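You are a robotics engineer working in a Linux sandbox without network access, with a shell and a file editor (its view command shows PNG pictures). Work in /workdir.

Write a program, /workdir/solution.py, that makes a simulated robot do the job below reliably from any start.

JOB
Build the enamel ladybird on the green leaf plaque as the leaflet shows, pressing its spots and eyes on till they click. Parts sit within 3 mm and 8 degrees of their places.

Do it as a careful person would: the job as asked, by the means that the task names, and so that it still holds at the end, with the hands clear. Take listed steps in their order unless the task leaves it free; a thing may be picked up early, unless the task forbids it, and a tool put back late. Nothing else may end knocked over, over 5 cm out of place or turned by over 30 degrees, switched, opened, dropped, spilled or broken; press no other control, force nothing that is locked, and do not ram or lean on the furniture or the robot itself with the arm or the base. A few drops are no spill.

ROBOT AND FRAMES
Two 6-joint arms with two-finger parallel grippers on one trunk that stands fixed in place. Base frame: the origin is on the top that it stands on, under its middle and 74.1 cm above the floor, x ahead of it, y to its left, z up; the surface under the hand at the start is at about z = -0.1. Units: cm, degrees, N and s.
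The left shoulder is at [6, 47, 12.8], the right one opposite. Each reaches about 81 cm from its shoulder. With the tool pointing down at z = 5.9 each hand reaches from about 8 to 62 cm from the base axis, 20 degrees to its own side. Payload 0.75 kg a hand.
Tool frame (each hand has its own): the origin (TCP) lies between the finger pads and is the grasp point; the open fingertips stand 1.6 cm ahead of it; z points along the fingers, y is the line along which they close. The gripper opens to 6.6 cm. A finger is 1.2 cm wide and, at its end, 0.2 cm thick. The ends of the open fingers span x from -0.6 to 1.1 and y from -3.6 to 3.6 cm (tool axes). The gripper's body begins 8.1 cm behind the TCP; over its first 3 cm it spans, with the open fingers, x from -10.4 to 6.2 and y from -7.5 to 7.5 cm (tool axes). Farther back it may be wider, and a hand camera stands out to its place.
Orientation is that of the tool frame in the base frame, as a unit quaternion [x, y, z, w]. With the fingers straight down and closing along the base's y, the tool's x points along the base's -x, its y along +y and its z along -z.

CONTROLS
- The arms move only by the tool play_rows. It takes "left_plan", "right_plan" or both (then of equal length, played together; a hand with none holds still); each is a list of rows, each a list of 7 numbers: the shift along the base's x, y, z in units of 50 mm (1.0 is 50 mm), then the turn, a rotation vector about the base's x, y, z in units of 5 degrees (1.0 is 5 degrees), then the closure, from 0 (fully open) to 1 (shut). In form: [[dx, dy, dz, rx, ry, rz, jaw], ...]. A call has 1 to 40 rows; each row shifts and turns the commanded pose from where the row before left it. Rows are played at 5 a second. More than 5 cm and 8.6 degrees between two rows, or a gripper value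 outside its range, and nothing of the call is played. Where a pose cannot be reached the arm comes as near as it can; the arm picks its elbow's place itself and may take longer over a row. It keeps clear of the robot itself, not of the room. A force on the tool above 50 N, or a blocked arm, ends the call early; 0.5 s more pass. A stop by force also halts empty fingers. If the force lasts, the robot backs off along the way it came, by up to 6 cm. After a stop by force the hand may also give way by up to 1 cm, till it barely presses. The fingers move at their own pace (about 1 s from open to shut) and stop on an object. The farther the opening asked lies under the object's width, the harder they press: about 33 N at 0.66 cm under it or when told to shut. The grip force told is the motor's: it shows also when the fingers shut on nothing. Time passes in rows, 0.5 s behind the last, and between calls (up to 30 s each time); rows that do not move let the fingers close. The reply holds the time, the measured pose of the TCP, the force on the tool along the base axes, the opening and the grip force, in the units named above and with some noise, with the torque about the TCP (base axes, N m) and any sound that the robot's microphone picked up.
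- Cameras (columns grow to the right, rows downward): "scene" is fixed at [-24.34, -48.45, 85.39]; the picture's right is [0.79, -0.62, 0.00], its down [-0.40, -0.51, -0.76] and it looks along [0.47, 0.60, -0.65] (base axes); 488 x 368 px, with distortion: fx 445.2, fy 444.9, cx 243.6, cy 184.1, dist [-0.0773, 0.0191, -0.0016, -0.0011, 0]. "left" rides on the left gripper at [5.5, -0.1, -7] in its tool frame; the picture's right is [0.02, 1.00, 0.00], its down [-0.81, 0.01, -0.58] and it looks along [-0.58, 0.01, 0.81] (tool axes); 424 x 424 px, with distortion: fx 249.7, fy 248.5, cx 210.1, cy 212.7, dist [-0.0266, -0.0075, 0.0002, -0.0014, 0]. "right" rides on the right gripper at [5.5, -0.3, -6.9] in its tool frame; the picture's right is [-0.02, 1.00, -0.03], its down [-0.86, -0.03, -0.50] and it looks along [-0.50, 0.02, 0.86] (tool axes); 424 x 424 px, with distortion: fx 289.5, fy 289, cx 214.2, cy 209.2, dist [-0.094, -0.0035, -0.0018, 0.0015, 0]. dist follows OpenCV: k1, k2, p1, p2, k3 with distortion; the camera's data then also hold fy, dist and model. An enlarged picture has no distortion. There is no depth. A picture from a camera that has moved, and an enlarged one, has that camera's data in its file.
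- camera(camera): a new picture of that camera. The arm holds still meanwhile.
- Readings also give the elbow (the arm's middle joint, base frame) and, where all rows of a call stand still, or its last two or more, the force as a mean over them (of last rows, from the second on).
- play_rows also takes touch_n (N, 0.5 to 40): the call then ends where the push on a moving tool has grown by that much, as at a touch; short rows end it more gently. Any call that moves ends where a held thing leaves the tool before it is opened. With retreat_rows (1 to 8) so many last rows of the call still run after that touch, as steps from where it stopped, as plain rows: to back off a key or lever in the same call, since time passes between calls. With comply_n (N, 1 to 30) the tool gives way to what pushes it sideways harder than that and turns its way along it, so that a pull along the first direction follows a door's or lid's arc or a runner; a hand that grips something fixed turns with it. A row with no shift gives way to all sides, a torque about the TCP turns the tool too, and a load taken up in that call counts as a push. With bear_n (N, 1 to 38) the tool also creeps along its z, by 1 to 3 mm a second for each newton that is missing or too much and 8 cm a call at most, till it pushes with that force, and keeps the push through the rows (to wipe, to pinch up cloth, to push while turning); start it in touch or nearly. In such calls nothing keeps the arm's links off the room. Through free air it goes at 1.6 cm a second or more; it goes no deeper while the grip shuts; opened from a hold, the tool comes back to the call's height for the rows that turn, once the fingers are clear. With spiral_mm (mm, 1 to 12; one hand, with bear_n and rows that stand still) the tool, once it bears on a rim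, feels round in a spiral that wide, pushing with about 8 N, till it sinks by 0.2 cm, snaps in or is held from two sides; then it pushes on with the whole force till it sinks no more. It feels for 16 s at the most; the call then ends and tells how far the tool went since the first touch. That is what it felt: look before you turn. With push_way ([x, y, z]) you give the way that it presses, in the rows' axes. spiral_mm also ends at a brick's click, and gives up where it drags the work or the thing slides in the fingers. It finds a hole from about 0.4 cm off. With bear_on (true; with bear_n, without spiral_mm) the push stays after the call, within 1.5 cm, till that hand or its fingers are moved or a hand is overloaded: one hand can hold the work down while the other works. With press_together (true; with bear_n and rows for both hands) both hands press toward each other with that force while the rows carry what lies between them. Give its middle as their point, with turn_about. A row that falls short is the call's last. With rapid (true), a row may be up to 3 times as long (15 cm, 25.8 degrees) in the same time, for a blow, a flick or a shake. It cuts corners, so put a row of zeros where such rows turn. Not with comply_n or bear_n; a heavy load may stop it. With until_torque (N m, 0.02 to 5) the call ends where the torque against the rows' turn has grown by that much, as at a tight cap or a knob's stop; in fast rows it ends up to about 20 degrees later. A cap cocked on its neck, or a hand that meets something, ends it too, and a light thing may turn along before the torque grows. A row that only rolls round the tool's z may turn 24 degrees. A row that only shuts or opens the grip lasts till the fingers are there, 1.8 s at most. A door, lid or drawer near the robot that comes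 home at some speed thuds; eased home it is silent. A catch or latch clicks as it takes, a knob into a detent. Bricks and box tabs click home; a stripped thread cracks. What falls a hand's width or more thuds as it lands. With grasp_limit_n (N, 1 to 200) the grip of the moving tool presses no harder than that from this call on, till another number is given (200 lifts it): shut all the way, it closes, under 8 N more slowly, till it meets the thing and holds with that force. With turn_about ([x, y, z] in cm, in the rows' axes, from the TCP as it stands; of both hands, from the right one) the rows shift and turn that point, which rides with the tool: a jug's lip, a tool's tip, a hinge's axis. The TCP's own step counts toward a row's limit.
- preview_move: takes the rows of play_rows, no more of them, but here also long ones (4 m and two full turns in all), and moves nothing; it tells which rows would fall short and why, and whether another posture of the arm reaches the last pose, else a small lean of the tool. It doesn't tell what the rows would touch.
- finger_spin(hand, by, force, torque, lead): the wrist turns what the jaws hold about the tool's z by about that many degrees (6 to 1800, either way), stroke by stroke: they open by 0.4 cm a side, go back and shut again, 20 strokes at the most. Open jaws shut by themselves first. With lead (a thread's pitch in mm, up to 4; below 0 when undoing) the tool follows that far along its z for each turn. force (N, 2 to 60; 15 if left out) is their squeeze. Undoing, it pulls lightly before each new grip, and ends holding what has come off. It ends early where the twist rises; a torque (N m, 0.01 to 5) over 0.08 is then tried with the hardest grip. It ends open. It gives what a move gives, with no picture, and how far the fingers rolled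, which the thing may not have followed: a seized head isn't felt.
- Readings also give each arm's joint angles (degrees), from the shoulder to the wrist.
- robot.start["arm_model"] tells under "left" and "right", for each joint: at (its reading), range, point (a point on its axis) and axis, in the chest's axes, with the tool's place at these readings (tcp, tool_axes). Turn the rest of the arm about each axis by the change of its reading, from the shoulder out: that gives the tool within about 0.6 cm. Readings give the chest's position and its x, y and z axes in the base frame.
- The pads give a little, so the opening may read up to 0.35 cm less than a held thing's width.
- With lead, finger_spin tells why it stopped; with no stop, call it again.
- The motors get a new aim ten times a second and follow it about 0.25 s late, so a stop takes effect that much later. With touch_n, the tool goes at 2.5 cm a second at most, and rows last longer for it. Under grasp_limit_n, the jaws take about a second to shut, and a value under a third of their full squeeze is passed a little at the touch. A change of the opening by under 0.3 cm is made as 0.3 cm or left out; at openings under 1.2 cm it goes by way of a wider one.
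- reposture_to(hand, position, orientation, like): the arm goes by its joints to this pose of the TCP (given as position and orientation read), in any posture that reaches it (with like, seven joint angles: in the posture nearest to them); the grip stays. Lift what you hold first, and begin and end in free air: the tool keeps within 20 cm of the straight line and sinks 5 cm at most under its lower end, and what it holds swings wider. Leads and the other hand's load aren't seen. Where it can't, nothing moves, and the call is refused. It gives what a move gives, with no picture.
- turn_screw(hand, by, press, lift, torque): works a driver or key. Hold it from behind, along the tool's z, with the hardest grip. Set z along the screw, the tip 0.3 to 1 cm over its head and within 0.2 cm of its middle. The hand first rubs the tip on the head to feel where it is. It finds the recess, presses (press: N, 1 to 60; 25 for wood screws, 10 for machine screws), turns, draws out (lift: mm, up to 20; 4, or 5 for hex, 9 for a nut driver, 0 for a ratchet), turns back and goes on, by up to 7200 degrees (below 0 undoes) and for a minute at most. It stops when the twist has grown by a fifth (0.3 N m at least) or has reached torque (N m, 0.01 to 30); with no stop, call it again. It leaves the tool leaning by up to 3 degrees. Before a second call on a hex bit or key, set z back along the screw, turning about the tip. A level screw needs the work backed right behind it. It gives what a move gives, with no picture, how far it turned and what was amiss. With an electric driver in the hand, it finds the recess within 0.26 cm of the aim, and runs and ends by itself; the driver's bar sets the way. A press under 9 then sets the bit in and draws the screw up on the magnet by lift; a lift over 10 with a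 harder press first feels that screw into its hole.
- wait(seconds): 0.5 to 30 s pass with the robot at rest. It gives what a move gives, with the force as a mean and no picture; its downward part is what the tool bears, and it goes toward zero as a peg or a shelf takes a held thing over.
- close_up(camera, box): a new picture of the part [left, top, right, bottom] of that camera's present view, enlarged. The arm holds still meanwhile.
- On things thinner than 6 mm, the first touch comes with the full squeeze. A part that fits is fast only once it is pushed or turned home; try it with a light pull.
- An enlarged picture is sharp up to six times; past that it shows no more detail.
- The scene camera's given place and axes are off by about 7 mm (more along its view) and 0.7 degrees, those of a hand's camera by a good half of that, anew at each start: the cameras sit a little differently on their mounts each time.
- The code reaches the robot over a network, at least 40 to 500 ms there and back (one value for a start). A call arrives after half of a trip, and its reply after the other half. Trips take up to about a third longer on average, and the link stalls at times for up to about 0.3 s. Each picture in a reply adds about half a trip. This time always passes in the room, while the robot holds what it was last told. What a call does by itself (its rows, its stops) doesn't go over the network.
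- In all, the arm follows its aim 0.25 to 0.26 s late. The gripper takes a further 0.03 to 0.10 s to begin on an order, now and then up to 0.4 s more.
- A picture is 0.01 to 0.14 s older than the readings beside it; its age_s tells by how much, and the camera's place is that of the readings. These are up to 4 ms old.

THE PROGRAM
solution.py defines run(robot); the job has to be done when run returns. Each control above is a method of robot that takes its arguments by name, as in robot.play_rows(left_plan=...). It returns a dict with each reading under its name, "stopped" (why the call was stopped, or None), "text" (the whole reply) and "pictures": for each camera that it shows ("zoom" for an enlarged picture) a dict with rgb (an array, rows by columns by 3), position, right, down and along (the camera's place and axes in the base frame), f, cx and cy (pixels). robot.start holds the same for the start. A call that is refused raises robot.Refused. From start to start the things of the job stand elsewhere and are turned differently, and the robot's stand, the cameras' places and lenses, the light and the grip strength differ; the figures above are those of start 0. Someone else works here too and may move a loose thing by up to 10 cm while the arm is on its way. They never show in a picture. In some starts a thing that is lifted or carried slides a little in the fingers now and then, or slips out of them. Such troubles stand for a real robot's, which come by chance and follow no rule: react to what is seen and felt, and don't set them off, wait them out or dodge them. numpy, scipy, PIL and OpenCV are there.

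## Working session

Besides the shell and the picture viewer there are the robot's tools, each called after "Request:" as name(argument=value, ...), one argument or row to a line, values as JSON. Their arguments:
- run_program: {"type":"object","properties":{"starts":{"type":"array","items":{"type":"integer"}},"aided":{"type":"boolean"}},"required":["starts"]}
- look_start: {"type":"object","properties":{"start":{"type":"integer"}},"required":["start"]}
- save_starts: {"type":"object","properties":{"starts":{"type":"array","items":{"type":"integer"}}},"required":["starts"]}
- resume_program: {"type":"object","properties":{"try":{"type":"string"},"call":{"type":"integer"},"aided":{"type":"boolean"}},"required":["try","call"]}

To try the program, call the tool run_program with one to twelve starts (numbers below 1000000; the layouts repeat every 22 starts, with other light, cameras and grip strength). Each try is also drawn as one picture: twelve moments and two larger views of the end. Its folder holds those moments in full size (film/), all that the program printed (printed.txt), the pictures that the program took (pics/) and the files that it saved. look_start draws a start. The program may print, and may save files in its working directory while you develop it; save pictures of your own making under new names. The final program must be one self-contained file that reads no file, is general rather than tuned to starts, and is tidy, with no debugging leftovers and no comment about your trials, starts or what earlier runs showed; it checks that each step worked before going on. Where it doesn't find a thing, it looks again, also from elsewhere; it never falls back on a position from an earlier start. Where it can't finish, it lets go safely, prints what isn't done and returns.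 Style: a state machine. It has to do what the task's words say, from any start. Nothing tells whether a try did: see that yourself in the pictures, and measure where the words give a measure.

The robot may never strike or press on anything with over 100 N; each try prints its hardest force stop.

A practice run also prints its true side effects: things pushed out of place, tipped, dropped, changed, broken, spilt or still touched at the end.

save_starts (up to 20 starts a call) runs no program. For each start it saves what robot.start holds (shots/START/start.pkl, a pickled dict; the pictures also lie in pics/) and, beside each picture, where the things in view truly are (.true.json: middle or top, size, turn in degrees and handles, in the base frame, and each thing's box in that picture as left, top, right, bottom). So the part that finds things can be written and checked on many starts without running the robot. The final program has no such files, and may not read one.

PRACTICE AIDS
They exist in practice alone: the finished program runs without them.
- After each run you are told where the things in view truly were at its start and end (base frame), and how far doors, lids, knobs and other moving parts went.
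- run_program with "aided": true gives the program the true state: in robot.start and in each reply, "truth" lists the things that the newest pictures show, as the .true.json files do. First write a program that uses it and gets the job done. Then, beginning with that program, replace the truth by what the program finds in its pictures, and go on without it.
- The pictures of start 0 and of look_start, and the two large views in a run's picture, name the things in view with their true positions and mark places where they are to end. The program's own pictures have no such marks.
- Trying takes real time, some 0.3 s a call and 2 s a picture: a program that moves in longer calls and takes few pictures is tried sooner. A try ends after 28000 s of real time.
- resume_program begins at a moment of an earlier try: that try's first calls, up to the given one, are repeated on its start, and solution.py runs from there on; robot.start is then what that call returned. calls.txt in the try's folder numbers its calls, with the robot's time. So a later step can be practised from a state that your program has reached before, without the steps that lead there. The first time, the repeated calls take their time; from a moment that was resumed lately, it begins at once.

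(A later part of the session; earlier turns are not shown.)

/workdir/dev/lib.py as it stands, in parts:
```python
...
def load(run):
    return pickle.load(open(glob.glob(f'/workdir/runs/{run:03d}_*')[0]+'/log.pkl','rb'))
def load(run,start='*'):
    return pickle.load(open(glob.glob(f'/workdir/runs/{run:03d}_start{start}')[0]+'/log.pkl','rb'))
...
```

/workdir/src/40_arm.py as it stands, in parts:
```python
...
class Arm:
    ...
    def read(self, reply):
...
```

```bash
cd /workdir && cat src/30_vision.py src/40_arm.py
```

```text
# ---------------------------------------------------------------- fitting solids to pictures

class Picture:
    """An undistorted picture; points are given in its camera's frame."""

    def __init__(self, data):
        self.rgb = np.asarray(data["rgb"])
        self.f = float(data["f"])
        self.middle = np.array([data["cx"], data["cy"]], float) - 0.5
        self.shape = np.array(self.rgb.shape[1::-1])
        axes = np.column_stack([data["right"], data["down"], data["along"]])
        self.told = pose(data["position"], Rotation.from_matrix(axes).as_matrix())
        self.tone = cv2.GaussianBlur(np.sqrt(self.rgb.astype(np.float32) + 40) * 22, (0, 0), 0.7)

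    def project(self, points):
        return self.middle + self.f * points[..., :2] / np.maximum(points[..., 2:], 0.1)

    def ray(self, pixels):
        xy = (np.asarray(pixels, float) - self.middle) / self.f
        return np.concatenate([xy, np.ones_like(xy[..., :1])], -1)

    def shows(self, pixels, margin=3):
        return ((pixels > margin) & (pixels < self.shape - 1 - margin)).all(-1)

    def sample(self, pixels, image=None):
        image = self.tone if image is None else image
        return cv2.remap(image, pixels.astype(np.float32), None, cv2.INTER_LINEAR,
                         borderMode=cv2.BORDER_REPLICATE)

    def edges_near(self, pixels, normals, reach):
        """Offsets and strengths of the colour steps along each normal."""
        steps = np.arange(-reach - 2, reach + 3)
        line = pixels[:, None] + steps[:, None] * normals[:, None]
        side = (normals[:, ::-1] * [1, -1])[:, None]
        strips = [self.sample(line + k * side) for k in (-2, -1, 0, 1, 2)]
        mean = sum(strips) / 5
        across = norm(mean[:, 2:] - mean[:, :-2])
        along = norm(strips[4] - strips[0])[:, 2:-2] / 2
        left, peak, right = across[:, :-2], across[:, 1:-1], across[:, 2:]
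        found = (peak > left) & (peak >= right) & (peak > 1.3 * along)
        shift = 0.5 * (right - left) / np.maximum(2 * peak - left - right, 1e-3)
        strength = np.where(found, np.maximum(peak - EDGE_NOISE, 0), 0)
        return steps[2:-2] + np.clip(shift, -0.5, 0.5), strength


EDGE_NOISE = 2.5


def outline_samples(solids, placed, picture, screens=(), spacing=5.0):
    """Points on the visible edges of the solids (their frame), and the edges' ways.

    placed takes the solids into the camera's frame; screens are (solids, placed,
    margin) of other things that may stand in the way.
    """
    eye = inv(placed)[:3, 3]
    ends = np.vstack([solid.points[solid.edges(eye)] for solid in solids])
    seen = apply(placed, ends)
    pixels = picture.project(seen)
    length = np.minimum(norm(pixels[:, 1] - pixels[:, 0]), 1500) * (seen[..., 2].min(1) > 1)
    length *= (pixels.max(1) > 0).all(1) & (pixels.min(1) < picture.shape).all(1)
    total = np.cumsum(length)
    marks = np.arange(spacing / 2, total[-1], spacing)
    edge = np.searchsorted(total, marks)
    ways = ends[edge, 0] - ends[edge, 1]
    points = ends[edge, 1] + ways * ((total[edge] - marks) / length[edge])[:, None]
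    keep = picture.shows(picture.project(apply(placed, points)))
    points, ways = points[keep], ways[keep]
    for bodies, where, margin in [(solids, placed, -0.004), *screens]:
        back = inv(where)
        local = apply(back @ placed, points)
        keep = ~np.any([body.hides(local, back[:3, 3], margin) for body in bodies], 0)
        points, ways = points[keep], ways[keep]
    return points, ways / norm(ways)[:, None]


def outline_pixels(points, ways, placed, picture):
    pixels = picture.project(apply(placed, points))
    along = picture.project(apply(placed, points + 0.01 * ways)) - pixels
    return pixels, along[:, ::-1] * [1, -1] / (norm(along)[:, None] + 1e-9)


def best_shift(picture, pixels, normals, reach):
    """The shift in the picture, within reach, that lays an outline best on its edges."""
    shrink = max(1.0, reach / 24)
    tone = cv2.resize(picture.tone, None, fx=1 / shrink, fy=1 / shrink, interpolation=cv2.INTER_AREA)
    gx, gy = cv2.Sobel(tone, -1, 1, 0) / 4, cv2.Sobel(tone, -1, 0, 1) / 4
    whole = (gx * gx + gy * gy).sum(2) + 1e-6
    r = int(np.ceil(reach / shrink))
    cells = np.round((pixels + 0.5) / shrink - 0.5).astype(int).clip(0, np.array(whole.shape[::-1]) - 1)
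    bins = np.round(np.arctan2(normals[:, 1], normals[:, 0]) / np.pi * 12).astype(int) % 12
    score = np.zeros((2 * r + 1, 2 * r + 1))
    for k in np.unique(bins):
        part = ((gx * np.cos(k * np.pi / 12) + gy * np.sin(k * np.pi / 12)) ** 2).sum(2)
        answer = (part / whole) ** 4 * part / (part + 100)
        answer = np.pad(cv2.GaussianBlur(answer, (0, 0), 1.0), r)
        for u, v in cells[bins == k]:
            score += answer[v:v + 2 * r + 1, u:u + 2 * r + 1]
    grid = np.mgrid[-r:r + 1, -r:r + 1]
    score *= 1 - 0.15 * (grid ** 2).sum(0) / r ** 2
    v, u = np.unravel_index(score.argmax(), score.shape)
    return np.array([u - r, v - r]) * shrink


class Fit:
    """Moves solids till their edges lie on those of one or more pictures.

    place(x) gives, for each picture, the solids' transform into its camera's frame.
    x starts at zero and is expected within spread. slack is how far off (cm) the
    solids may be at first. support tells what share of their edges was found.
    """

    def __init__(self, solids, pictures, place, spread, screens=None, slack=0.0, blur=0.12):
        self.solids, self.pictures, self.place = solids, pictures, place
        self.screens = screens or [()] * len(pictures)
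        self.spread = np.asarray(spread, float)
        self.x = np.zeros(len(self.spread))
        self.information = np.diag(self.spread ** -2)
        self.support, self.count = 0.0, 0
        if slack:
            self._slide(slack)
        for width in (blur, blur / 2.5, 0):
            self._settle(width)

    def _samples(self):
        """For each picture: it, the outline's pixels, normals, pixels per cm and Jacobian."""
        steps = self.spread * 1e-3
        nudged = [self.place(self.x + step) for step in np.diag(steps)]
        for k, (picture, placed) in enumerate(zip(self.pictures, self.place(self.x))):
            points, ways = outline_samples(self.solids, placed, picture, self.screens[k])
            if len(points) < 60:
                points, ways = outline_samples(self.solids, placed, picture, self.screens[k], 2.0)
            if len(points) < 6:
                continue
            pixels, normals = outline_pixels(points, ways, placed, picture)
            moved = [picture.project(apply(other[k], points)) - pixels for other in nudged]
            zoom = picture.f / np.median(apply(placed, points)[:, 2])
            yield picture, pixels, normals, zoom, np.stack(moved, -1) / steps

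    def _solve(self, rows, values, weights):
        prior = self.spread ** -2
        self.information = (rows.T * weights) @ rows + np.diag(prior)
        return np.linalg.solve(self.information, (rows.T * weights) @ values - prior * self.x)

    def _slide(self, slack):
        for picture, pixels, normals, zoom, jacobian in self._samples():
            shift = best_shift(picture, pixels, normals, slack * zoom)
            rows = jacobian.reshape(-1, len(self.x))
            self.x = self.x + self._solve(rows, np.tile(shift, len(pixels)), 4 / len(pixels))
            return

    def _settle(self, width):
        found = []
        for picture, pixels, normals, zoom, jacobian in self._samples():
            sigma = max(width * zoom, 1.2)
            offsets, strength = picture.edges_near(pixels, normals, int(2.5 * sigma + 2))
            found.append((np.einsum("nk,nkp->np", normals, jacobian), offsets,
                          strength / (strength + 12), sigma))
        if not found:
            self.support, self.count = 0.0, 0
            return
        rows = np.vstack([item[0] for item in found])
        step = np.zeros(len(self.x))
        for narrow in (1, 1, 0.85, 0.7, 0.6, 0.5, 0.5, 0.5):
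            values, weights, hits = [], [], []
            for own, offsets, trust, sigma in found:
                sigma = max(sigma * narrow, 0.8)
                miss = offsets - (own @ step)[:, None]
                pull = trust * np.exp(-0.5 * (miss / sigma) ** 2)
                total = pull.sum(1)
                values.append((pull * offsets).sum(1) / (total + 1e-9))
                weights.append(total / (total + 0.25) / sigma ** 2 * 0.3)
                hits.append(((trust > 0.1) & (abs(miss) < 1.5)).any(1))
            step = self._solve(rows, np.concatenate(values), np.concatenate(weights))
        self.x = self.x + step
        self.count = len(rows)
        self.support = np.concatenate(hits).mean()


# ---------------------------------------------------------------- the arms
# Hand frame: origin between the fingertips' ends, z toward the wrist, camera on the -x side.

TOOL_TO_HAND = pose((0.23, 0, 1.9), np.diag([-1.0, 1.0, -1.0]))
HAND_TO_TOOL = inv(TOOL_TO_HAND)
REAL_JOINTS = [0, 1, 3, 4, 5, 6]
FRICTION = np.array([0.32, 0.6, 0.36, 0.2, 0.2, 0.45])      # lead of a joint's aim before it moves
STIFFNESS = np.array([43, 265, 227, 78, 37, 10.4]) * 1.745   # N cm per degree
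FULL_OPENING = 6.63


def gap(now, target):
    """Shift and rotation vector from one pose to another, in base axes."""
    return np.r_[target[:3, 3] - now[:3, 3], rotvec(target[:3, :3] @ now[:3, :3].T)]


def moved(t, by):
    """A pose shifted, and turned about its own origin, in base axes."""
    return pose(t[:3, 3] + by[:3], rot(by[3:]) @ t[:3, :3])


def raised(t, height):
    return pose((0, 0, height)) @ t


def finger_solids(opening, length=3.0):
    fingers = []
    for side in (1, -1):
        inner = opening / 2 + 0.06
        fingers.append(Solid(np.vstack([
            level(box(-0.467 - 0.282 * z, 0.467 + 0.153 * z, side * (inner + 0.015 * z),
                      side * (inner + 0.167 + 0.247 * z)), z) for z in (0, length)])))
    return fingers


class Chain:
    """One arm's kinematics, from joint angles to the hand frame and back."""

    def __init__(self, start, side):
        model = start["arm_model"][side]
        chest = pose(np.subtract(start[side + "_position"], model["tcp"]))
        self.zero, self.range, points, axes = (np.array(model[key], float)[REAL_JOINTS]
                                               for key in ("at", "range", "point", "axis"))
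        self.points, self.axes = apply(chest, points), axes / norm(axes)[:, None]
        turn = Rotation.from_matrix(np.transpose(model["tool_axes"])).as_matrix()
        self.hand = chest @ pose(model["tcp"], turn) @ TOOL_TO_HAND
        self.shoulder = self.points[1]
        self.wrist = apply(inv(self.hand), self.points[4])

    def jacobian(self, joints):
        """The hand's pose, and its shift and turn per degree of each joint."""
        t, points, axes = np.eye(4), [], []
        for point, axis, angle in zip(self.points, self.axes, joints - self.zero):
            points.append(t[:3, :3] @ point + t[:3, 3])
            axes.append(t[:3, :3] @ axis)
            turn = rot(axis * angle)
            t = t @ pose(point - turn @ point, turn)
        t = t @ self.hand
        return t, np.vstack([np.radians(np.cross(axes, t[:3, 3] - points)).T, np.transpose(axes)])

    def forward(self, joints):
        return self.jacobian(joints)[0]

    def inverse(self, target, joints, weights=(1, 1, 1, 0.3, 0.3, 0.3), hold=0.0):
        """Joint angles near the given ones that come closest to the target."""
        first, weights = joints, np.array(weights, float)
        for _ in range(30):
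            hand, jacobian = self.jacobian(joints)
            rows = jacobian * weights[:, None]
            step = np.linalg.solve(rows.T @ rows + (hold + 1e-5) * np.eye(6),
                                   rows.T @ (gap(hand, target) * weights) + hold * (first - joints))
            joints = joints + step * min(1, 20 / (abs(step).max() + 1e-9))
            joints[:5] = np.clip(joints[:5], *self.range[:5].T)
            if abs(step).max() < 0.01:
                break
        return joints

    def bearing(self, point):
        return np.degrees(np.arctan2(*(point - self.shoulder)[1::-1]))

    def solve(self, target):
        """Elbow-up joint angles for a pose, or None if it is not comfortably in reach."""
        wrist = apply(target, self.wrist)
        if norm(wrist - self.shoulder) > 58.5:
            return None
        joints = np.array([0.0, 5.0, 100.0, 0.0, 75.0, 0.0])
        joints[0] = self.zero[0] + self.axes[0, 2] * (self.bearing(wrist) - self.bearing(self.points[4]))
        hand, jacobian = self.jacobian(joints)
        joints[5] = np.sign(jacobian[5, 5]) * yaw_of(target @ inv(hand))
        joints = self.inverse(target, joints)
        joints[5] = wrap(joints[5])
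        inside = (joints > self.range[:, 0] + 9).all() and (joints < self.range[:, 1] - 9).all()
        if inside and joints[4] > 15 and abs(gap(self.forward(joints), target)).max() < 0.05:
            return joints
        return None


class Arm:
    """An arm with its camera. Poses are true ones, as far as it has been calibrated."""

    def __init__(self, robot, side):
        self.robot, self.side = robot, side
        self.chain = Chain(robot.start, side)
        self.offsets = np.zeros(6)      # true joint angles minus read ones
        self.lead = np.zeros(6)         # the joints' aims minus their angles, within friction
        self.jaw = 0.0
        self.read(robot.start)
        self.told_mount = inv(self.hand) @ Picture(robot.start["pictures"][side]).told
        self.mount = self.told_mount

    def read(self, reply):
        told = pose(reply[self.side + "_position"],
                    Rotation.from_quat(reply[self.side + "_orientation"]).as_matrix())
        rounded = np.array(reply[self.side + "_joint angles"], float)[REAL_JOINTS]
        self.angles = self.chain.inverse(told @ TOOL_TO_HAND, rounded, (100, 100, 100, 25, 25, 25), 900)
        self.opening = reply[self.side + "_gripper_width"]
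        self.force = np.array(reply[self.side + "_force"], float)
        self.reply = reply

    @property
    def joints(self):
        return self.angles + self.offsets

    @property
    def hand(self):
        return self.chain.forward(self.joints)

    @property
    def camera(self):
        return self.hand @ self.mount

    def play(self, steps, **options):
        """Plays rows given as shifts (cm) and turns (degrees) of the tool."""
        rows = [[float(v) / 5 for v in step] + [self.jaw] for step in steps]
        for first in range(0, len(rows), 40):
            self.read(self.robot.play_rows(**{self.side + "_plan": rows[first:first + 40]}, **options))
            if self.reply["stopped"]:
                return False
        return True

    def play_aims(self, aims, **options):
        """Moves the joints' aims through these angles, the first being the present ones."""
        tools = [self.chain.forward(aim) @ HAND_TO_TOOL for aim in aims]
        return self.play([gap(a, b) for a, b in zip(tools, tools[1:])], **options)

    def open_to(self, opening):
        self.jaw = float(np.clip(1 - opening / FULL_OPENING, 0, 1))
        self.play(np.zeros((3, 6)))

    def follow(self, path, turn=True):
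        """Leads the hand through nearby poses, a row each, aiming ahead for the friction.

        Rows that turn are less exact than those that only shift, so fine moves do not turn.
        """
        begin, joints, lead = self.joints, self.joints, self.lead
        steps = []
        for target in path:
            hand, jacobian = self.chain.jacobian(joints)
            wanted, back = gap(hand, target), np.linalg.inv(jacobian)
            step, went = np.zeros(6), np.zeros(6)
            for _ in range(150):
                miss = (wanted - jacobian @ went) * [1, 1, 1, turn, turn, turn]
                step += 0.6 * (miss - np.clip(miss, -SETTLED, SETTLED))
                ahead = lead + back @ step
                went = ahead - np.clip(ahead, -FRICTION, FRICTION)
            joints, lead = joints + went, ahead - went
            steps.append(gap(hand @ HAND_TO_TOOL, moved(hand, step) @ HAND_TO_TOOL) if turn else step)
        done = self.play(steps)
        self.lead = np.clip(lead + joints - self.joints, -FRICTION, FRICTION)
        return done

    def slide(self, target, pace=1.0, turn=True):
        """A straight move, pace cm a row."""
        hand = self.hand
        way = gap(hand, target)
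        count = int(max(norm(way[:3]) / pace, norm(way[3:]) / 4)) + 1
        return self.follow([moved(hand, way * (k + 1) / count) for k in range(count)], turn)

    def settle(self, target, within=0.1, tries=12):
        for _ in range(tries):
            if norm(gap(self.hand, target)[:3]) < within:
                return True
            self.slide(target, turn=False)
        return False

    def swing(self, joints):
        """A move through free air: round the shoulder's axis, with height and reach changing evenly."""
        def polar(angles):
            return np.r_[norm(self.chain.forward(angles)[:2, 3] - self.chain.shoulder[:2]),
                         self.chain.forward(angles)[2, 3]]

        begin = self.joints
        ends = polar(begin), polar(joints)
        count = int(max(abs(joints - begin) / [3, 3, 4, 4, 4, 4.5])) + 1
        aims = [self.angles + self.lead]
        ahead = FRICTION * np.sign(joints - begin)
        for share in np.linspace(0, 1, count + 1)[1:]:
            angles = begin + share * (joints - begin)
            hand = self.chain.forward(angles)
            reach, hand[2, 3] = ends[0] + share * (ends[1] - ends[0])
            outward = hand[:2, 3] - self.chain.shoulder[:2]
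            hand[:2, 3] += outward * (reach / norm(outward) - 1)
            aims.append(self.chain.inverse(hand, angles) - self.offsets
                        + self.lead + share * (ahead - self.lead))
        self.lead = ahead
        return self.play_aims(aims + aims[-1:])

    def look(self, points=None, margin=1.15):
        """A picture of the whole view, or enlarged around these points."""
        low, high = np.zeros(2), np.full(2, 424.0)
        if points is not None:
            data = self.robot.start["pictures"][self.side]
            seen = apply(inv(self.camera), points)
            xy = np.clip(seen[:, :2] / np.maximum(seen[:, 2:], 1), -1.1, 1.1)
            r2 = (xy ** 2).sum(1, keepdims=True)
            xy *= 1 + data["dist"][0] * r2 + data["dist"][1] * r2 ** 2
            pixels = np.clip(xy * data["f"] + [data["cx"], data["cy"]], low, high)
            side = np.clip(np.ptp(pixels, axis=0).max() * margin, high[0] / 5.5, high[0])
            low = np.clip((pixels.max(0) + pixels.min(0) - side) / 2, 0, high - side)
            high = low + side
        reply = self.robot.close_up(camera=self.side, box=[float(v) for v in (*low, *high)])
        picture = Picture(reply["pictures"]["zoom"])
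        self.angles = self.chain.inverse(picture.told @ inv(self.told_mount), self.angles)
        picture.camera, picture.angles = self.camera, self.angles
        picture.fingers = (finger_solids(self.opening, 8.0), inv(self.mount), 0.12)
        return picture


SETTLED = np.array([0.012, 0.012, 0.02, 0.1, 0.1, 0.1])
```

```bash
cd /workdir && cat dev/lib.py dev/base2.py dev/cal2.py dev/fit_finger.py; tail -120 solution.py
```

```text
import glob,sys,pickle,time
sys.path.insert(0,'/workdir/dev')
for _f in sorted(glob.glob('/workdir/src/*.py')):
    exec(compile(open(_f).read(),_f,'exec'))
from montage import montage
np.set_printoptions(precision=3,suppress=True,linewidth=170)
def draw(pic,items,scale=1,text=''):
    im=cv2.resize(pic.rgb[:,:,::-1],None,fx=scale,fy=scale,interpolation=cv2.INTER_CUBIC).copy()
    cols=[(255,0,255),(255,255,0),(0,255,255),(0,0,255)]
    for k,it in enumerate(items):
        solids,placed=it[:2]
        pts,w=outline_samples(solids,placed,pic,it[2] if len(it)>2 else (),spacing=4/scale)
        for u in pic.project(apply(placed,pts)):
            u=np.round((u+.5)*scale-.5).astype(int); im[u[1],u[0]]=cols[k%4]
    if text: cv2.putText(im,text,(4,14),0,0.45,(0,255,255),1)
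    return im
def load(run):
    return pickle.load(open(glob.glob(f'/workdir/runs/{run:03d}_*')[0]+'/log.pkl','rb'))
def load(run,start='*'):
    return pickle.load(open(glob.glob(f'/workdir/runs/{run:03d}_start{start}')[0]+'/log.pkl','rb'))
def plot(series,w=600,h=300,text=''):
    im=np.full((h,w,3),255,np.uint8); A=np.vstack([np.c_[x,y] for x,y in series]); lo,hi=A.min(0),A.max(0)+1e-9
    for (x,y),c in zip(series,[(0,0,0),(0,0,255),(255,0,0),(0,160,0),(200,0,200),(0,160,200)]):
        u=(np.c_[x,y]-lo)/(hi-lo)*[w-20,-(h-30)]+[10,h-10]
        cv2.polylines(im,[u.astype(np.int32)],False,c,1,cv2.LINE_AA)
        for p in u.astype(int): cv2.circle(im,tuple(map(int,p)),2,c,-1)
    cv2.putText(im,f'{text} x {lo[0]:.2f}..{hi[0]:.2f} y {lo[1]:.2f}..{hi[1]:.2f}',(4,14),0,0.45,(0,0,0),1)
    return im
import pickle,time
np.set_printoptions(precision=3,suppress=True,linewidth=170)
LOG=[]
def save(robot):
    pickle.dump({'start':dict(robot.start),'log':LOG},open('log.pkl','wb'))
from lib import *
D=pickle.load(open('dev/cal1.pkl','rb'))
def grav(ch,q):
    T,pts,ax=ch.frames(q)
    ms=[(2,(pts[1]*.35+pts[2]*.65),0.8),(3,(pts[2]+pts[3])/2,0.33),(4,(pts[3]+pts[4])/2,0.41),(5,apply(T,[0,0,-15]),0.12),(6,apply(T,[-1,0,-10]),0.6)]
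    return np.array([sum(np.cross(c-pts[j],[0,0,-9.81*m])@ax[j] for k,c,m in ms if k>j) for j in range(6)])/100
for st,d in D.items():
    ch=Chain(d['start'],'left'); obs=[o for o in d['obs'] if o['tag']=='cal' and o['sup']>0.6]
    M=inv(ch.forward(obs[0]['q']))@obs[0]['told']
    for o in obs:
        o['q']=ch.inverse(o['told']@inv(M),o['q']); o['g']=grav(ch,o['q']); o['L']=np.linalg.cholesky(inv(inv(o['info'])+np.diag([.02]*3+[.03]*3)**2)).T
        o['fr']=o['cq']-o['q']
    def res(x,use,raw=False):
        x=x*use; r=[]
        for o in obs:
            q=o['q']+x[:6]+x[6:12]*o['g']+x[12:18]*np.tanh(o['g']/0.03)+x[18:24]*o['fr']+x[24:30]*(o['q']-[30,0,100,0,80,0])/100
            cam=ch.forward(q)@M@pose(x[30:33],x[33:36]); seen=o['seen'].copy(); seen[:3,3]*=1+x[42]
            e=gap(np.eye(4),inv(d['W']@pose(x[36:39],x[39:42]))@cam@seen)
            r.append(e if raw else o['L']@e)
        return np.array(r) if raw else np.r_[np.ravel(r)]
    pr=np.r_[[3]*6,[1]*24,[.4]*3,[.4]*3,.05,.05,.05,.02,.02,.3,.002]
    for name,idx in (('off',[0]),('off+sag',[0,1]),('+play',[0,1,2]),('+fric',[0,1,2,3]),('+gain',[0,1,2,3,4])):
        use=np.ones(43); use[:30]=np.repeat([i in idx for i in range(5)],6)
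        class s: x=np.zeros(43)
        for it in range(5):
            r=res(s.x,use); J=np.stack([(res(s.x+e*1e-4,use)-r)/1e-4 if u else 0*r for e,u in zip(np.eye(43),use)],-1)
            w=np.repeat(1/(1+(r.reshape(-1,6)**2).sum(1)/(20 if it>1 else 1e9)),6)
            s.x=s.x-np.linalg.solve((J.T*w)@J+np.diag(pr**-2),(J.T*w)@r+s.x/pr**2)
        print('chi',np.median((r.reshape(-1,6)**2).sum(1)),end=' ')
        print(st,name,'rms',np.sqrt((res(s.x,use,True)**2).mean(0)))
        if name in('+play','+gain'): print(s.x[:42].reshape(-1,6),s.x[42])
from shapefit import *
d=pickle.load(open('dev/cal1.pkl','rb'))[6]
for j in range(6):
    q=np.array([o['q'] for o in d['all'] if o['tag']==f'ramp{j}']); print(j,np.ptp(q,axis=0))
def fingers(P,w):
    out=[]
    for sg in (1,-1):
        y=w/2+P['g']
        tip=level(box(-P['hw'],P['hw'],sg*y,sg*(y+P['t'])),1.6)
        base=level(np.array([(P['x0'],sg*(y+P['y0'])),(P['x1'],sg*(y+P['y0'])),(P['x1'],sg*(y+P['y1'])),(P['x0'],sg*(y+P['y1']))]),-1.4)
        out.append(lib.Solid(np.vstack([tip,base])))
    return out
P=dict(g=0,hw=0.6,t=0.17,x0=-0.6,x1=1.4,y0=0.15,y1=1.4)
sets=[]
for st in (6,7,9):
    d=load(7,st)
    for side in ('left','right'):
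        L=[p for p in d['log'] if p['tag']=='fing_z' and p['cam']==side]
        F=[p for p in d['log'] if p['tag']=='fing_full' and p['cam']==side]
        pics=[Picture(p) for p in L]; M=inv(L[0]['arm']['T'])@pics[0].told
        print([p['arm']['w'] for p in L])
        f=Fit(fingers(P,L[1]['arm']['w']),[pics[1]],lambda x:[inv(M)@pose(x)],[.5]*3,slack=1.2,blur=.25)
        sets.append(dict(pics=pics[:3],w=[p['arm']['w'] for p in L],M=M,x=np.r_[f.x,0,0,0],full=Picture(F[1]))); print(f.x,f.support)
keys=list(P); n=len(keys)
for sg in (12,10,8,8,6,6,4,4,3,3,2,2,1.5,1,1,1):
    H=np.zeros((n+36,n+36)); b=np.zeros(n+36); R=[]
    for gi,g in enumerate(sets):
        T=inv(g['M'])@pose(g['x'][:3],g['x'][3:])
        for pic,w in zip(g['pics'],g['w']):
            bd=lambda P:fingers(P,w); V=raw(bd,P); dV=np.stack([(raw(bd,{**P,k:P[k]+1e-4})-V)/1e-4 for k in keys],-1)
            E,t=samples(bd(P),T,pic,spacing=2); pts=V[E[:,1]]*(1-t)+V[E[:,0]]*t; ways=V[E[:,0]]-V[E[:,1]]
            px,nr=outline_pixels(pts,ways,T,pic)
            G=np.stack([((pic.project(apply(T,pts+1e-4*e))-px)*nr).sum(1)/1e-4 for e in np.eye(3)],-1)
            J=np.zeros((len(E),len(H))); J[:,:n]=np.einsum('nk,nkp->np',G,dV[E[:,1]]*(1-t[...,None])+dV[E[:,0]]*t[...,None])
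            J[:,n+6*gi:n+6*gi+3]=G; J[:,n+6*gi+3:n+6*gi+6]=np.cross(pts,G)*np.pi/180
            o,s=pic.edges_near(px,nr,int(3*sg+1)); tr=s/(s+12); pull=tr*np.exp(-.5*(o/sg)**2); tot=pull.sum(1); v=(pull*o).sum(1)/(tot+1e-9); w=tot/(tot+.25)/sg**2*.1
            H+=(J.T*w)@J; b+=(J.T*w)@v; R.append(np.c_[v,w])
    pr=np.r_[[.2**-2]*n,np.tile(np.array([.4]*3+[.3]*3)**-2,6)]; x=np.r_[[0]*n,np.ravel([g['x'] for g in sets])]
    dd=np.linalg.solve(H+np.diag(pr),b-pr*x)
    for i,k in enumerate(keys): P[k]+=dd[i]
    for gi,g in enumerate(sets): g['x']=g['x']+dd[n+6*gi:n+6*gi+6]
R=np.vstack(R); print(np.sqrt((R[:,0]**2*R[:,1]).sum()/R[:,1].sum()),R[:,1].mean())
print({k:round(float(v),3) for k,v in P.items()}); print(np.sqrt(np.diag(inv(H+np.diag(pr))))[:n+6])
for g in sets: print(g['x'])
ims=[]
for g in sets[::2]:
    T=inv(g['M'])@pose(g['x'][:3],g['x'][3:])
    ims+=[draw(p,[(fingers(P,g['w'][1]),T)]) for p in (g['pics'][1],g['full'])]
montage(ims[::2]+ims[1::2],'view/m.png',3)
        self.play(np.zeros((3, 6)))

    def follow(self, path, turn=True):
        """Leads the hand through nearby poses, a row each, aiming ahead for the friction.

        Rows that turn are less exact than those that only shift, so fine moves do not turn.
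        """
        begin, joints, lead = self.joints, self.joints, self.lead
        steps = []
        for target in path:
            hand, jacobian = self.chain.jacobian(joints)
            wanted, back = gap(hand, target), np.linalg.inv(jacobian)
            step, went = np.zeros(6), np.zeros(6)
            for _ in range(150):
                miss = (wanted - jacobian @ went) * [1, 1, 1, turn, turn, turn]
                step += 0.6 * (miss - np.clip(miss, -SETTLED, SETTLED))
                ahead = lead + back @ step
                went = ahead - np.clip(ahead, -FRICTION, FRICTION)
            joints, lead = joints + went, ahead - went
            steps.append(gap(hand @ HAND_TO_TOOL, moved(hand, step) @ HAND_TO_TOOL) if turn else step)
        done = self.play(steps)
        self.lead = np.clip(lead + joints - self.joints, -FRICTION, FRICTION)
        return done

    def slide(self, target, pace=1.0, turn=True):
        """A straight move, pace cm a row."""
        hand = self.hand
        way = gap(hand, target)
        count = int(max(norm(way[:3]) / pace, norm(way[3:]) / 4)) + 1
        return self.follow([moved(hand, way * (k + 1) / count) for k in range(count)], turn)

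    def settle(self, target, within=0.1, tries=12):
        for _ in range(tries):
            if norm(gap(self.hand, target)[:3]) < within:
                return True
            self.slide(target, turn=False)
        return False

    def swing(self, joints):
        """A move through free air: round the shoulder's axis, with height and reach changing evenly."""
        def polar(angles):
            return np.r_[norm(self.chain.forward(angles)[:2, 3] - self.chain.shoulder[:2]),
                         self.chain.forward(angles)[2, 3]]

        begin = self.joints
        ends = polar(begin), polar(joints)
        count = int(max(abs(joints - begin) / [3, 3, 4, 4, 4, 4.5])) + 1
        aims = [self.angles + self.lead]
        ahead = FRICTION * np.sign(joints - begin)
        for share in np.linspace(0, 1, count + 1)[1:]:
            angles = begin + share * (joints - begin)
            hand = self.chain.forward(angles)
            reach, hand[2, 3] = ends[0] + share * (ends[1] - ends[0])
            outward = hand[:2, 3] - self.chain.shoulder[:2]
            hand[:2, 3] += outward * (reach / norm(outward) - 1)
            aims.append(self.chain.inverse(hand, angles) - self.offsets
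                        + self.lead + share * (ahead - self.lead))
        self.lead = ahead
        return self.play_aims(aims + aims[-1:])

    def look(self, points=None, margin=1.15):
        """A picture of the whole view, or enlarged around these points."""
        low, high = np.zeros(2), np.full(2, 424.0)
        if points is not None:
            data = self.robot.start["pictures"][self.side]
            seen = apply(inv(self.camera), points)
            xy = np.clip(seen[:, :2] / np.maximum(seen[:, 2:], 1), -1.1, 1.1)
            r2 = (xy ** 2).sum(1, keepdims=True)
            xy *= 1 + data["dist"][0] * r2 + data["dist"][1] * r2 ** 2
            pixels = np.clip(xy * data["f"] + [data["cx"], data["cy"]], low, high)
            side = np.clip(np.ptp(pixels, axis=0).max() * margin, high[0] / 5.5, high[0])
            low = np.clip((pixels.max(0) + pixels.min(0) - side) / 2, 0, high - side)
            high = low + side
        reply = self.robot.close_up(camera=self.side, box=[float(v) for v in (*low, *high)])
        picture = Picture(reply["pictures"]["zoom"])
        self.angles = self.chain.inverse(picture.told @ inv(self.told_mount), self.angles)
        picture.camera, picture.angles = self.camera, self.angles
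        picture.fingers = (finger_solids(self.opening, 8.0), inv(self.mount), 0.12)
        return picture


SETTLED = np.array([0.012, 0.012, 0.02, 0.1, 0.1, 0.1])

import pickle,time
np.set_printoptions(precision=3,suppress=True,linewidth=170)
LOG=[]
def save(robot):
    pickle.dump({'start':dict(robot.start),'log':LOG},open('log.pkl','wb'))
def run(robot):
    L=Arm(robot,'left'); R=Arm(robot,'right')
    R.swing(R.chain.solve(flat(25,-33,15,0)))
    rng=np.random.default_rng(0)
    for k in range(8):
        T=flat(rng.uniform(22,42),rng.uniform(8,24),8,rng.uniform(-120,100))
        L.swing(L.chain.solve(raised(T,2.5))); e0=gap(L.hand,raised(T,2.5))
        L.slide(raised(T,0.7),0.4); e1=gap(L.hand,raised(T,.7))
        print('arrive',e0,e1)
        E=[]
        for i in range(40):
            e=-gap(L.hand,T)[:3]; E.append(e)
            if e[2]<-0.25: break
            lat=norm(e[:2])
            z=e[2]-0.08 if (lat<0.05 or e[2]<0) else max(e[2]-0.08,min(e[2],0.15))
            L.follow([raised(T,z)],False)
        E=np.array(E); print(len(E),' '.join(f'{norm(e[:2])*100:.0f}@{e[2]*100:.0f}' for e in E), gap(L.hand,T)[3:])
        H=L.hand; L.slide(raised(H,0.5),0.1,turn=k%2==0); print('lift',gap(H,L.hand)); L.slide(raised(H,2),0.3,turn=k%2==0); print('lift',gap(H,L.hand))
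    L.open_to(0); print(L.reply['text'])
    for mode in ('joint','bear'):
        T=flat(11,9,3,0); L.swing(L.chain.solve(raised(T,5))); L.slide(raised(T,-1.5))
        L.play([[0,0,-.15,0,0,0]]*25,touch_n=4); print(L.reply['stopped'],L.hand[:3,3],L.force); H=L.hand
        if mode=='joint':
            J=L.chain.jacobian(L.joints)[1]; a=L.angles.copy(); d=-np.degrees(J[2])/STIFFNESS; print(d*30)
            for f in range(0,35,5):
                L.play_aims([a+d*f,a+d*(f+2.5),a+d*(f+5),a+d*(f+5),a+d*(f+5)]); print(f+5,gap(H,L.hand),L.force,L.angles-a)
            L.play_aims([a+d*f for f in range(35,-1,-5)]); print(0,gap(H,L.hand),L.force)
        else:
            for f in (10,20,30):
                L.play(np.zeros((10,6)),bear_n=f,bear_on=True); print(f,gap(H,L.hand),L.force)
            print(L.reply['text'])
        L.slide(raised(T,5)); L.slide(raised(T,5))
```

View /workdir/start0/pics/000_scene.png

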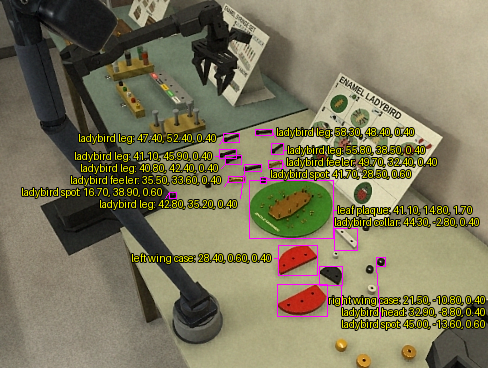

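```bash
cd /workdir && ls shots/0 shots/0/* runs runs/009* view | head -80; python3 -c "
import json,glob
for f in glob.glob('shots/0/**/*.true.json',recursive=True): print(f); print(open(f).read()[:1500])
"; cat dev/montage.py dev/show.py dev/shapefit.py
```

```text
shots/0/start.pkl

runs:
003_start14
004_start14
005_start6
006_start6
007_start6
007_start7
007_start9
008_start6
009_start7

runs/009_start7:
calls.txt
film
film.png
pics
printed.txt
solution.py

shots/0:
pics
start.pkl

shots/0/pics:
000_left.json
000_left.png
000_left.true.json
000_right.json
000_right.png
000_right.true.json
000_scene.json
000_scene.png
000_scene.true.json

view:
m.png
m1.png
sc0.png
sc1.png
sc2.png
sc3.png
shots/0/pics/000_scene.true.json
{"time_s": 0.0, "things": [{"name": "leaf plaque", "centre": [41.1, 14.8, 1.7], "size": [21.5, 24.9, 3.5], "yaw": -86.0, "tilt": 0, "foot_top_z": [-0.1, 3.4], "box": [249, 180, 333, 238]}, {"name": "ladybird leg", "centre": [47.4, 52.4, 0.4], "size": [5.9, 1.4, 1.0], "yaw": -4.0, "tilt": 0, "foot_top_z": [-0.1, 0.9], "box": [223, 133, 239, 142]}, {"name": "ladybird leg", "centre": [41.1, 45.9, 0.4], "size": [5.9, 1.4, 1.0], "yaw": -7.0, "tilt": 0, "foot_top_z": [-0.1, 0.9], "box": [219, 149, 236, 158]}, {"name": "ladybird leg", "centre": [40.8, 42.4, 0.4], "size": [5.9, 1.4, 1.0], "yaw": -4.0, "tilt": 0, "foot_top_z": [-0.1, 0.9], "box": [225, 155, 241, 164]}, {"name": "ladybird leg", "centre": [58.3, 48.4, 0.4], "size": [5.9, 1.4, 1.0], "yaw": -27.0, "tilt": 0, "foot_top_z": [-0.1, 0.9], "box": [255, 129, 272, 135]}, {"name": "ladybird leg", "centre": [55.8, 38.5, 0.4], "size": [5.9, 1.4, 1.0], "yaw": 12.0, "tilt": 0, "foot_top_z": [-0.1, 0.9], "box": [271, 143, 283, 154]}, {"name": "ladybird leg", "centre": [42.8, 35.2, 0.4], "size": [5.9, 1.4, 1.0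], "yaw": -18.0, "tilt": 0, "foot_top_z": [-0.1, 0.9], "box": [244, 164, 261, 171]}, {"name": "ladybird feeler", "centre": [35.5, 33.6, 0.4], "size": [5.3, 1.4, 1.0], "yaw": -30.0, "tilt": 0, "foot_top_z": [-0.1, 0.9], "box": [228, 176, 245, 182]}, {"name": "ladybird feeler", "centre": [49.7, 32.4, 0.4], "size": [5.3, 1.4, 1.0], "yaw": -7.0, "tilt": 0, "foot_top_z": [-0.1, 0.9], "box": [268, 160, 282, 168]}, {"name": "right wing c
shots/0/pics/000_right.true.json
{"time_s": 0.0, "things": [{"name": "leaf plaque", "centre": [41.1, 14.8, 1.7], "size": [21.5, 24.9, 3.5], "yaw": -86.0, "tilt": 0, "foot_top_z": [-0.1, 3.4]}, {"name": "ladybird leg", "centre": [47.4, 52.4, 0.4], "size": [5.9, 1.4, 1.0], "yaw": -4.0, "tilt": 0, "foot_top_z": [-0.1, 0.9]}, {"name": "ladybird leg", "centre": [41.1, 45.9, 0.4], "size": [5.9, 1.4, 1.0], "yaw": -7.0, "tilt": 0, "foot_top_z": [-0.1, 0.9]}, {"name": "ladybird leg", "centre": [40.8, 42.4, 0.4], "size": [5.9, 1.4, 1.0], "yaw": -4.0, "tilt": 0, "foot_top_z": [-0.1, 0.9]}, {"name": "ladybird leg", "centre": [58.3, 48.4, 0.4], "size": [5.9, 1.4, 1.0], "yaw": -27.0, "tilt": 0, "foot_top_z": [-0.1, 0.9]}, {"name": "ladybird leg", "centre": [55.8, 38.5, 0.4], "size": [5.9, 1.4, 1.0], "yaw": 12.0, "tilt": 0, "foot_top_z": [-0.1, 0.9]}, {"name": "ladybird leg", "centre": [42.8, 35.2, 0.4], "size": [5.9, 1.4, 1.0], "yaw": -18.0, "tilt": 0, "foot_top_z": [-0.1, 0.9]}, {"name": "ladybird feeler", "centre": [35.5, 33.6, 0.4], "size": [5.3, 1.4, 1.0], "yaw": -30.0, "tilt": 0, "foot_top_z": [-0.1, 0.9]}, {"name": "ladybird feeler", "centre": [49.7, 32.4, 0.4], "size": [5.3, 1.4, 1.0], "yaw": -7.0, "tilt": 0, "foot_top_z": [-0.1, 0.9]}, {"name": "right wing case", "centre": [21.5, -10.8, 0.4], "size": [5.3, 10.7, 1.1], "yaw": -97.0, "tilt": 0, "foot_top_z":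 [-0.1, 1.0]}, {"name": "left wing case", "centre": [28.4, 0.6, 0.4], "size": [5.3, 10.7, 1.1], "yaw": -98.0, "tilt": 0, "foot_top_z": [-0.1, 1.0]}, {"name": "la
shots/0/pics/000_left.true.json
{"time_s": 0.0, "things": [{"name": "leaf plaque", "centre": [41.1, 14.8, 1.7], "size": [21.5, 24.9, 3.5], "yaw": -86.0, "tilt": 0, "foot_top_z": [-0.1, 3.4], "box": [-16, 34, 87, 211]}, {"name": "ladybird leg", "centre": [47.4, 52.4, 0.4], "size": [5.9, 1.4, 1.0], "yaw": -4.0, "tilt": 0, "foot_top_z": [-0.1, 0.9], "box": [257, 166, 272, 200]}, {"name": "ladybird leg", "centre": [41.1, 45.9, 0.4], "size": [5.9, 1.4, 1.0], "yaw": -7.0, "tilt": 0, "foot_top_z": [-0.1, 0.9], "box": [220, 124, 236, 164]}, {"name": "ladybird leg", "centre": [40.8, 42.4, 0.4], "size": [5.9, 1.4, 1.0], "yaw": -4.0, "tilt": 0, "foot_top_z": [-0.1, 0.9], "box": [198, 120, 211, 161]}, {"name": "ladybird leg", "centre": [58.3, 48.4, 0.4], "size": [5.9, 1.4, 1.0], "yaw": -27.0, "tilt": 0, "foot_top_z": [-0.1, 0.9], "box": [222, 221, 243, 246]}, {"name": "ladybird leg", "centre": [55.8, 38.5, 0.4], "size": [5.9, 1.4, 1.0], "yaw": 12.0, "tilt": 0, "foot_top_z": [-0.1, 0.9], "box": [171, 208, 185, 236]}, {"name": "ladybird leg", "centre": [42.8, 35.2, 0.4], "size": [5.9, 1.4, 1.0], "yaw": -18.0, "tilt": 0, "foot_top_z": [-0.1, 0.9], "box": [146, 133, 164, 172]}, {"name": "ladybird feeler", "centre": [35.5, 33.6, 0.4], "size": [5.3, 1.4, 1.0], "yaw": -30.0, "tilt": 0, "foot_top_z": [-0.1, 0.9], "box": [126, 80, 150, 119]}, {"name": "ladybird feeler", "centre": [49.7, 32.4, 0.4], "size": [5.3, 1.4, 1.0], "yaw": -7.0, "tilt": 0, "foot_top_z": [-0.1, 0.9], "box": [135, 178, 145, 207]}, {"name": "right wing case
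import sys,cv2,numpy as np
def montage(files,out,cols=3,scale=1.0,label=True):
    ims=[]
    for f in files:
        im=cv2.imread(f) if isinstance(f,str) else f
        if scale!=1: im=cv2.resize(im,None,fx=scale,fy=scale,interpolation=cv2.INTER_CUBIC if scale>1 else cv2.INTER_AREA)
        else: im=im.copy()
        if label and isinstance(f,str): cv2.putText(im,f.split('/')[-1][:-4],(4,14),0,0.45,(0,255,255),1)
        ims.append(im)
    h=max(i.shape[0] for i in ims); w=max(i.shape[1] for i in ims)
    rows=(len(ims)+cols-1)//cols
    M=np.zeros((rows*h,cols*w,3),np.uint8)
    for k,i in enumerate(ims):
        r,c=divmod(k,cols); M[r*h:r*h+i.shape[0],c*w:c*w+i.shape[1]]=i
    cv2.imwrite(out,M)
if __name__=='__main__':
    montage(sys.argv[4:],sys.argv[1],int(sys.argv[2]),float(sys.argv[3]))
import sys,pickle,re,cv2
sys.path.insert(0,'dev')
from montage import montage
d=pickle.load(open(sys.argv[1]+'/log.pkl','rb'))
ims=[]
for i,p in enumerate(d['log']):
    if 'rgb' in p and re.search(sys.argv[2],p['tag']):
        im=p['rgb'][:,:,::-1].copy(); cv2.putText(im,f"{i} {p['tag']}",(4,14),0,0.45,(0,255,255),1); ims.append(im)
montage(ims,'view/m.png',int(sys.argv[3]),float(sys.argv[4]) if len(sys.argv)>4 else 1)
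# joint fit of shape parameters and per-group poses
from lib import *
import lib
class Raw:
    def __init__(s,points,rims=()): s.points=np.vstack([points,*rims])
def raw(build,P):
    old=lib.Solid; lib.Solid=Raw
    try: return np.vstack([s.points for s in build(P)])
    finally: lib.Solid=old
def samples(solids,placed,pic,screens=(),spacing=4):
    eye=inv(placed)[:3,3]; off=np.cumsum([0]+[len(s.points) for s in solids]); V=np.vstack([s.points for s in solids])
    E=np.vstack([s.edges(eye)+o for s,o in zip(solids,off)]); ends=V[E]
    seen=apply(placed,ends); px=pic.project(seen)
    L=np.minimum(norm(px[:,1]-px[:,0]),1500)*(seen[...,2].min(1)>1); tot=np.cumsum(L); m=np.arange(spacing/2,tot[-1],spacing); e=np.searchsorted(tot,m)
    t=((tot[e]-m)/L[e])[:,None]; E=E[e]; pts=V[E[:,1]]*(1-t)+V[E[:,0]]*t
    keep=pic.shows(pic.project(apply(placed,pts)),6)
    keep&=~np.any([b.hides(pts,eye,-0.004) for b in solids],0)
    for bodies,where,mg in screens:
        back=inv(where); keep&=~np.any([b.hides(apply(back@placed,pts),back[:3,3],mg) for b in bodies],0)
    return E[keep],t[keep]
def shapefit(build,P,free,groups,sigmas=(6,4,3,2,1.5,1.2,1,1),psig=0.15,pose_sig=(1,1,1,3,3,3),verbose=True):
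    """groups: list of dict(placed=4x4, pics=[...])"""
    P=dict(P); n=len(free)
    for sg in sigmas:
        solids=build(P); V=raw(build,P)
        dV=np.stack([(raw(build,{**P,k:P[k]+1e-4})-V)/1e-4 for k in free],-1)
        H=np.zeros((n+6*len(groups),)*2); b=np.zeros(len(H)); res=[]
        for gi,g in enumerate(groups):
            T=g['placed']
            for pic in g['pics']:
                E,t=samples(solids,T,pic,g.get('screens',()))
                if len(E)<3: continue
                pts=V[E[:,1]]*(1-t)+V[E[:,0]]*t; ways=V[E[:,0]]-V[E[:,1]]; ways/=norm(ways)[:,None]
                px,nr=outline_pixels(pts,ways,T,pic)
                G=np.stack([((pic.project(apply(T,pts+1e-4*e))-px)*nr).sum(1)/1e-4 for e in np.eye(3)],-1)
                J=np.zeros((len(E),len(H)))
                J[:,:n]=np.einsum('nk,nkp->np',G,dV[E[:,1]]*(1-t[...,None])+dV[E[:,0]]*t[...,None])
                J[:,n+6*gi:n+6*gi+3]=G; J[:,n+6*gi+3:n+6*gi+6]=np.cross(pts,G)*np.pi/180
                o,s=pic.edges_near(px,nr,int(3*sg+1)); tr=s/(s+12)
                pull=tr*np.exp(-.5*(o/sg)**2); tot=pull.sum(1); v=(pull*o).sum(1)/(tot+1e-9); w=tot/(tot+.25)/sg**2
                H+=(J.T*w)@J; b+=(J.T*w)@v; res.append(np.c_[v,w*sg**2])
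        pr=np.r_[[ (psig*(20 if k.endswith('_a') else 1))**-2 for k in free],np.tile(np.array(pose_sig,float)**-2,len(groups))]
        d=np.linalg.solve(H+np.diag(pr),b)*1.3
        for i,k in enumerate(free): P[k]+=d[i]
        for gi,g in enumerate(groups):
            e=d[n+6*gi:n+6*gi+6]; g['placed']=g['placed']@pose(e[:3],e[3:])
        res=np.vstack(res)
        if verbose: print(sg,len(res),'w',res[:,1].mean().round(3),'rms',np.sqrt((res[:,0]**2*res[:,1]).sum()/res[:,1].sum()).round(3),'step',abs(d[:n]).max().round(3))
    return P
```

```bash
cd /workdir && python3 - <<'E'
import pickle,numpy as np
for s in range(0,22):
    d=pickle.load(open(f'shots/{s}/start.pkl','rb'))
    print(s,d['left_position'],d['right_position'],np.round(d['pictures']['scene']['position']),round(d['pictures']['left']['f']),round(d['pictures']['right']['f']),np.round(d['pictures']['left']['along'],2))
print(d['arm_model']['left']); print(d['arm_model']['right']['axis'])
E
python3 dev/montage.py view/m.png 4 0.8 shots/{0,1,2,3,4,5,8,10,11,12,13,15}/pics/000_left.png
```

```text
0 [33.8, 41.37, 28.86] [39.4, -46.91, 20.16] [-24. -48.  85.] 250 290 [ 0.57  0.01 -0.82]
1 [26.85, 23.21, 32.71] [27.98, -6.4, 23.93] [ 5. 78. 76.] 249 268 [ 0.6 -0.  -0.8]
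2 [29.25, 29.99, 32.25] [39.45, -46.93, 20.19] [ -8. -41.  92.] 240 250 [ 0.5  -0.01 -0.87]
3 [32.83, 47.38, 26.86] [28.66, 0.53, 20.44] [24. 94. 69.] 227 244 [ 0.57 -0.02 -0.82]
4 [31.62, 36.69, 30.39] [39.45, -46.92, 20.16] [  1. -54.  93.] 234 241 [ 0.62  0.05 -0.79]
5 [33.27, 32.67, 27.49] [28.67, -1.06, 20.56] [-32.  94.  91.] 240 269 [ 0.49  0.1  -0.87]
6 [33.36, 46.98, 25.54] [28.6, 1.45, 19.99] [-27. -54.  31.] 228 254 [ 0.57  0.1  -0.81]
7 [35.17, 47.05, 23.0] [39.4, -46.95, 20.15] [-24. -42.  85.] 243 244 [ 0.51  0.06 -0.86]
8 [32.52, 47.52, 24.42] [28.67, 0.98, 19.96] [ 12. -31.  89.] 256 236 [ 0.56  0.   -0.83]
9 [33.99, 46.3, 24.5] [39.46, -47.04, 20.19] [-16. -54.  85.] 271 274 [ 0.62  0.   -0.79]
10 [31.4, 27.6, 24.41] [28.55, -0.4, 19.69] [-12.  65.  91.] 235 224 [ 0.6  -0.02 -0.8 ]
11 [28.33, 21.27, 30.24] [35.02, -1.91, 19.9] [11. 82. 69.] 240 249 [ 0.61  0.03 -0.79]
12 [35.36, 45.82, 22.63] [39.44, -47.0, 20.2] [-34. -51.  76.] 256 221 [ 0.6   0.04 -0.8 ]
13 [37.36, 33.43, 23.01] [39.42, -47.03, 20.18] [-16. -57.  85.] 244 249 [ 0.5   0.06 -0.86]
14 [39.27, 41.76, 25.82] [28.63, -0.04, 20.52] [ 10.  15. 101.] 237 229 [ 0.58  0.06 -0.81]
15 [29.97, 18.82, 24.87] [34.18, -7.9, 20.62] [  9. -38.  90.] 241 219 [ 0.54  0.05 -0.84]
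16 [31.48, 35.2, 33.15] [39.45, -46.89, 20.16] [-27. -40.  94.] 229 231 [ 0.51  0.05 -0.86]
17 [36.74, 27.69, 24.89] [28.65, -0.19, 20.13] [-37. -33.  68.] 270 254 [ 0.61  0.06 -0.79]
18 [29.61, 33.28, 31.73] [28.62, 0.54, 20.05] [15. 87. 64.] 279 213 [ 0.49  0.1  -0.86]
19 [37.33, 46.35, 23.08] [28.69, 0.1, 20.11] [-11. 114.  76.] 230 254 [ 0.49  0.1  -0.87]
20 [38.59, 44.96, 25.6] [39.46, -47.04, 20.21] [-15. -40.  99.] 259 222 [ 0.55 -0.02 -0.83]
21 [29.69, 29.57, 30.34] [28.66, -0.23, 20.09] [ 12.   4. 105.] 199 256 [ 0.58  0.09 -0.81]
{'at': [36.4, -10.02, 0.0, 86.63, -0.04, 104.56, 36.31], 'range': [[-175.0, 175.0], [-104.0, 70.0], [0.0, 0.0], [2.0, 178.0], [-175.0, 175.0], [-105.0, 126.0], [-175.0, 175.0]], 'point': [[6.0, 47.0, -4.8], [6.0, 47.0, 0.0], [6.0, 47.0, 0.0], [6.52, 46.62, 30.58], [22.18, 35.07, 35.22], [30.01, 29.3, 37.53], [29.84, 29.43, 27.06]], 'axis': [[0.0, 0.0, -1.0], [0.5934, 0.8049, 0.0], [0.0, 0.0, 0.0], [0.5934, 0.8049, 0.0], [-0.783, 0.5773, -0.2317], [0.5933, 0.805, 0.0007], [0.0159, -0.0126, 0.9998]], 'slides': [False, False, False, False, False, False, False], 'tcp': [29.7, 29.55, 17.56], 'tool_axes': [[-0.9999, 0.0005, 0.0151], [0.0007, 0.9999, 0.0126], [-0.0151, 0.0126, -0.9998]]}
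[[0.0, 0.0, 1.0], [-0.8996, 0.4368, 0.0], [0.0, 0.0, 0.0], [-0.8996, 0.4368, 0.0], [0.4224, 0.87, 0.2544], [-0.8998, 0.4363, 0.0022], [-0.0132, -0.0221, -0.9997]]
```

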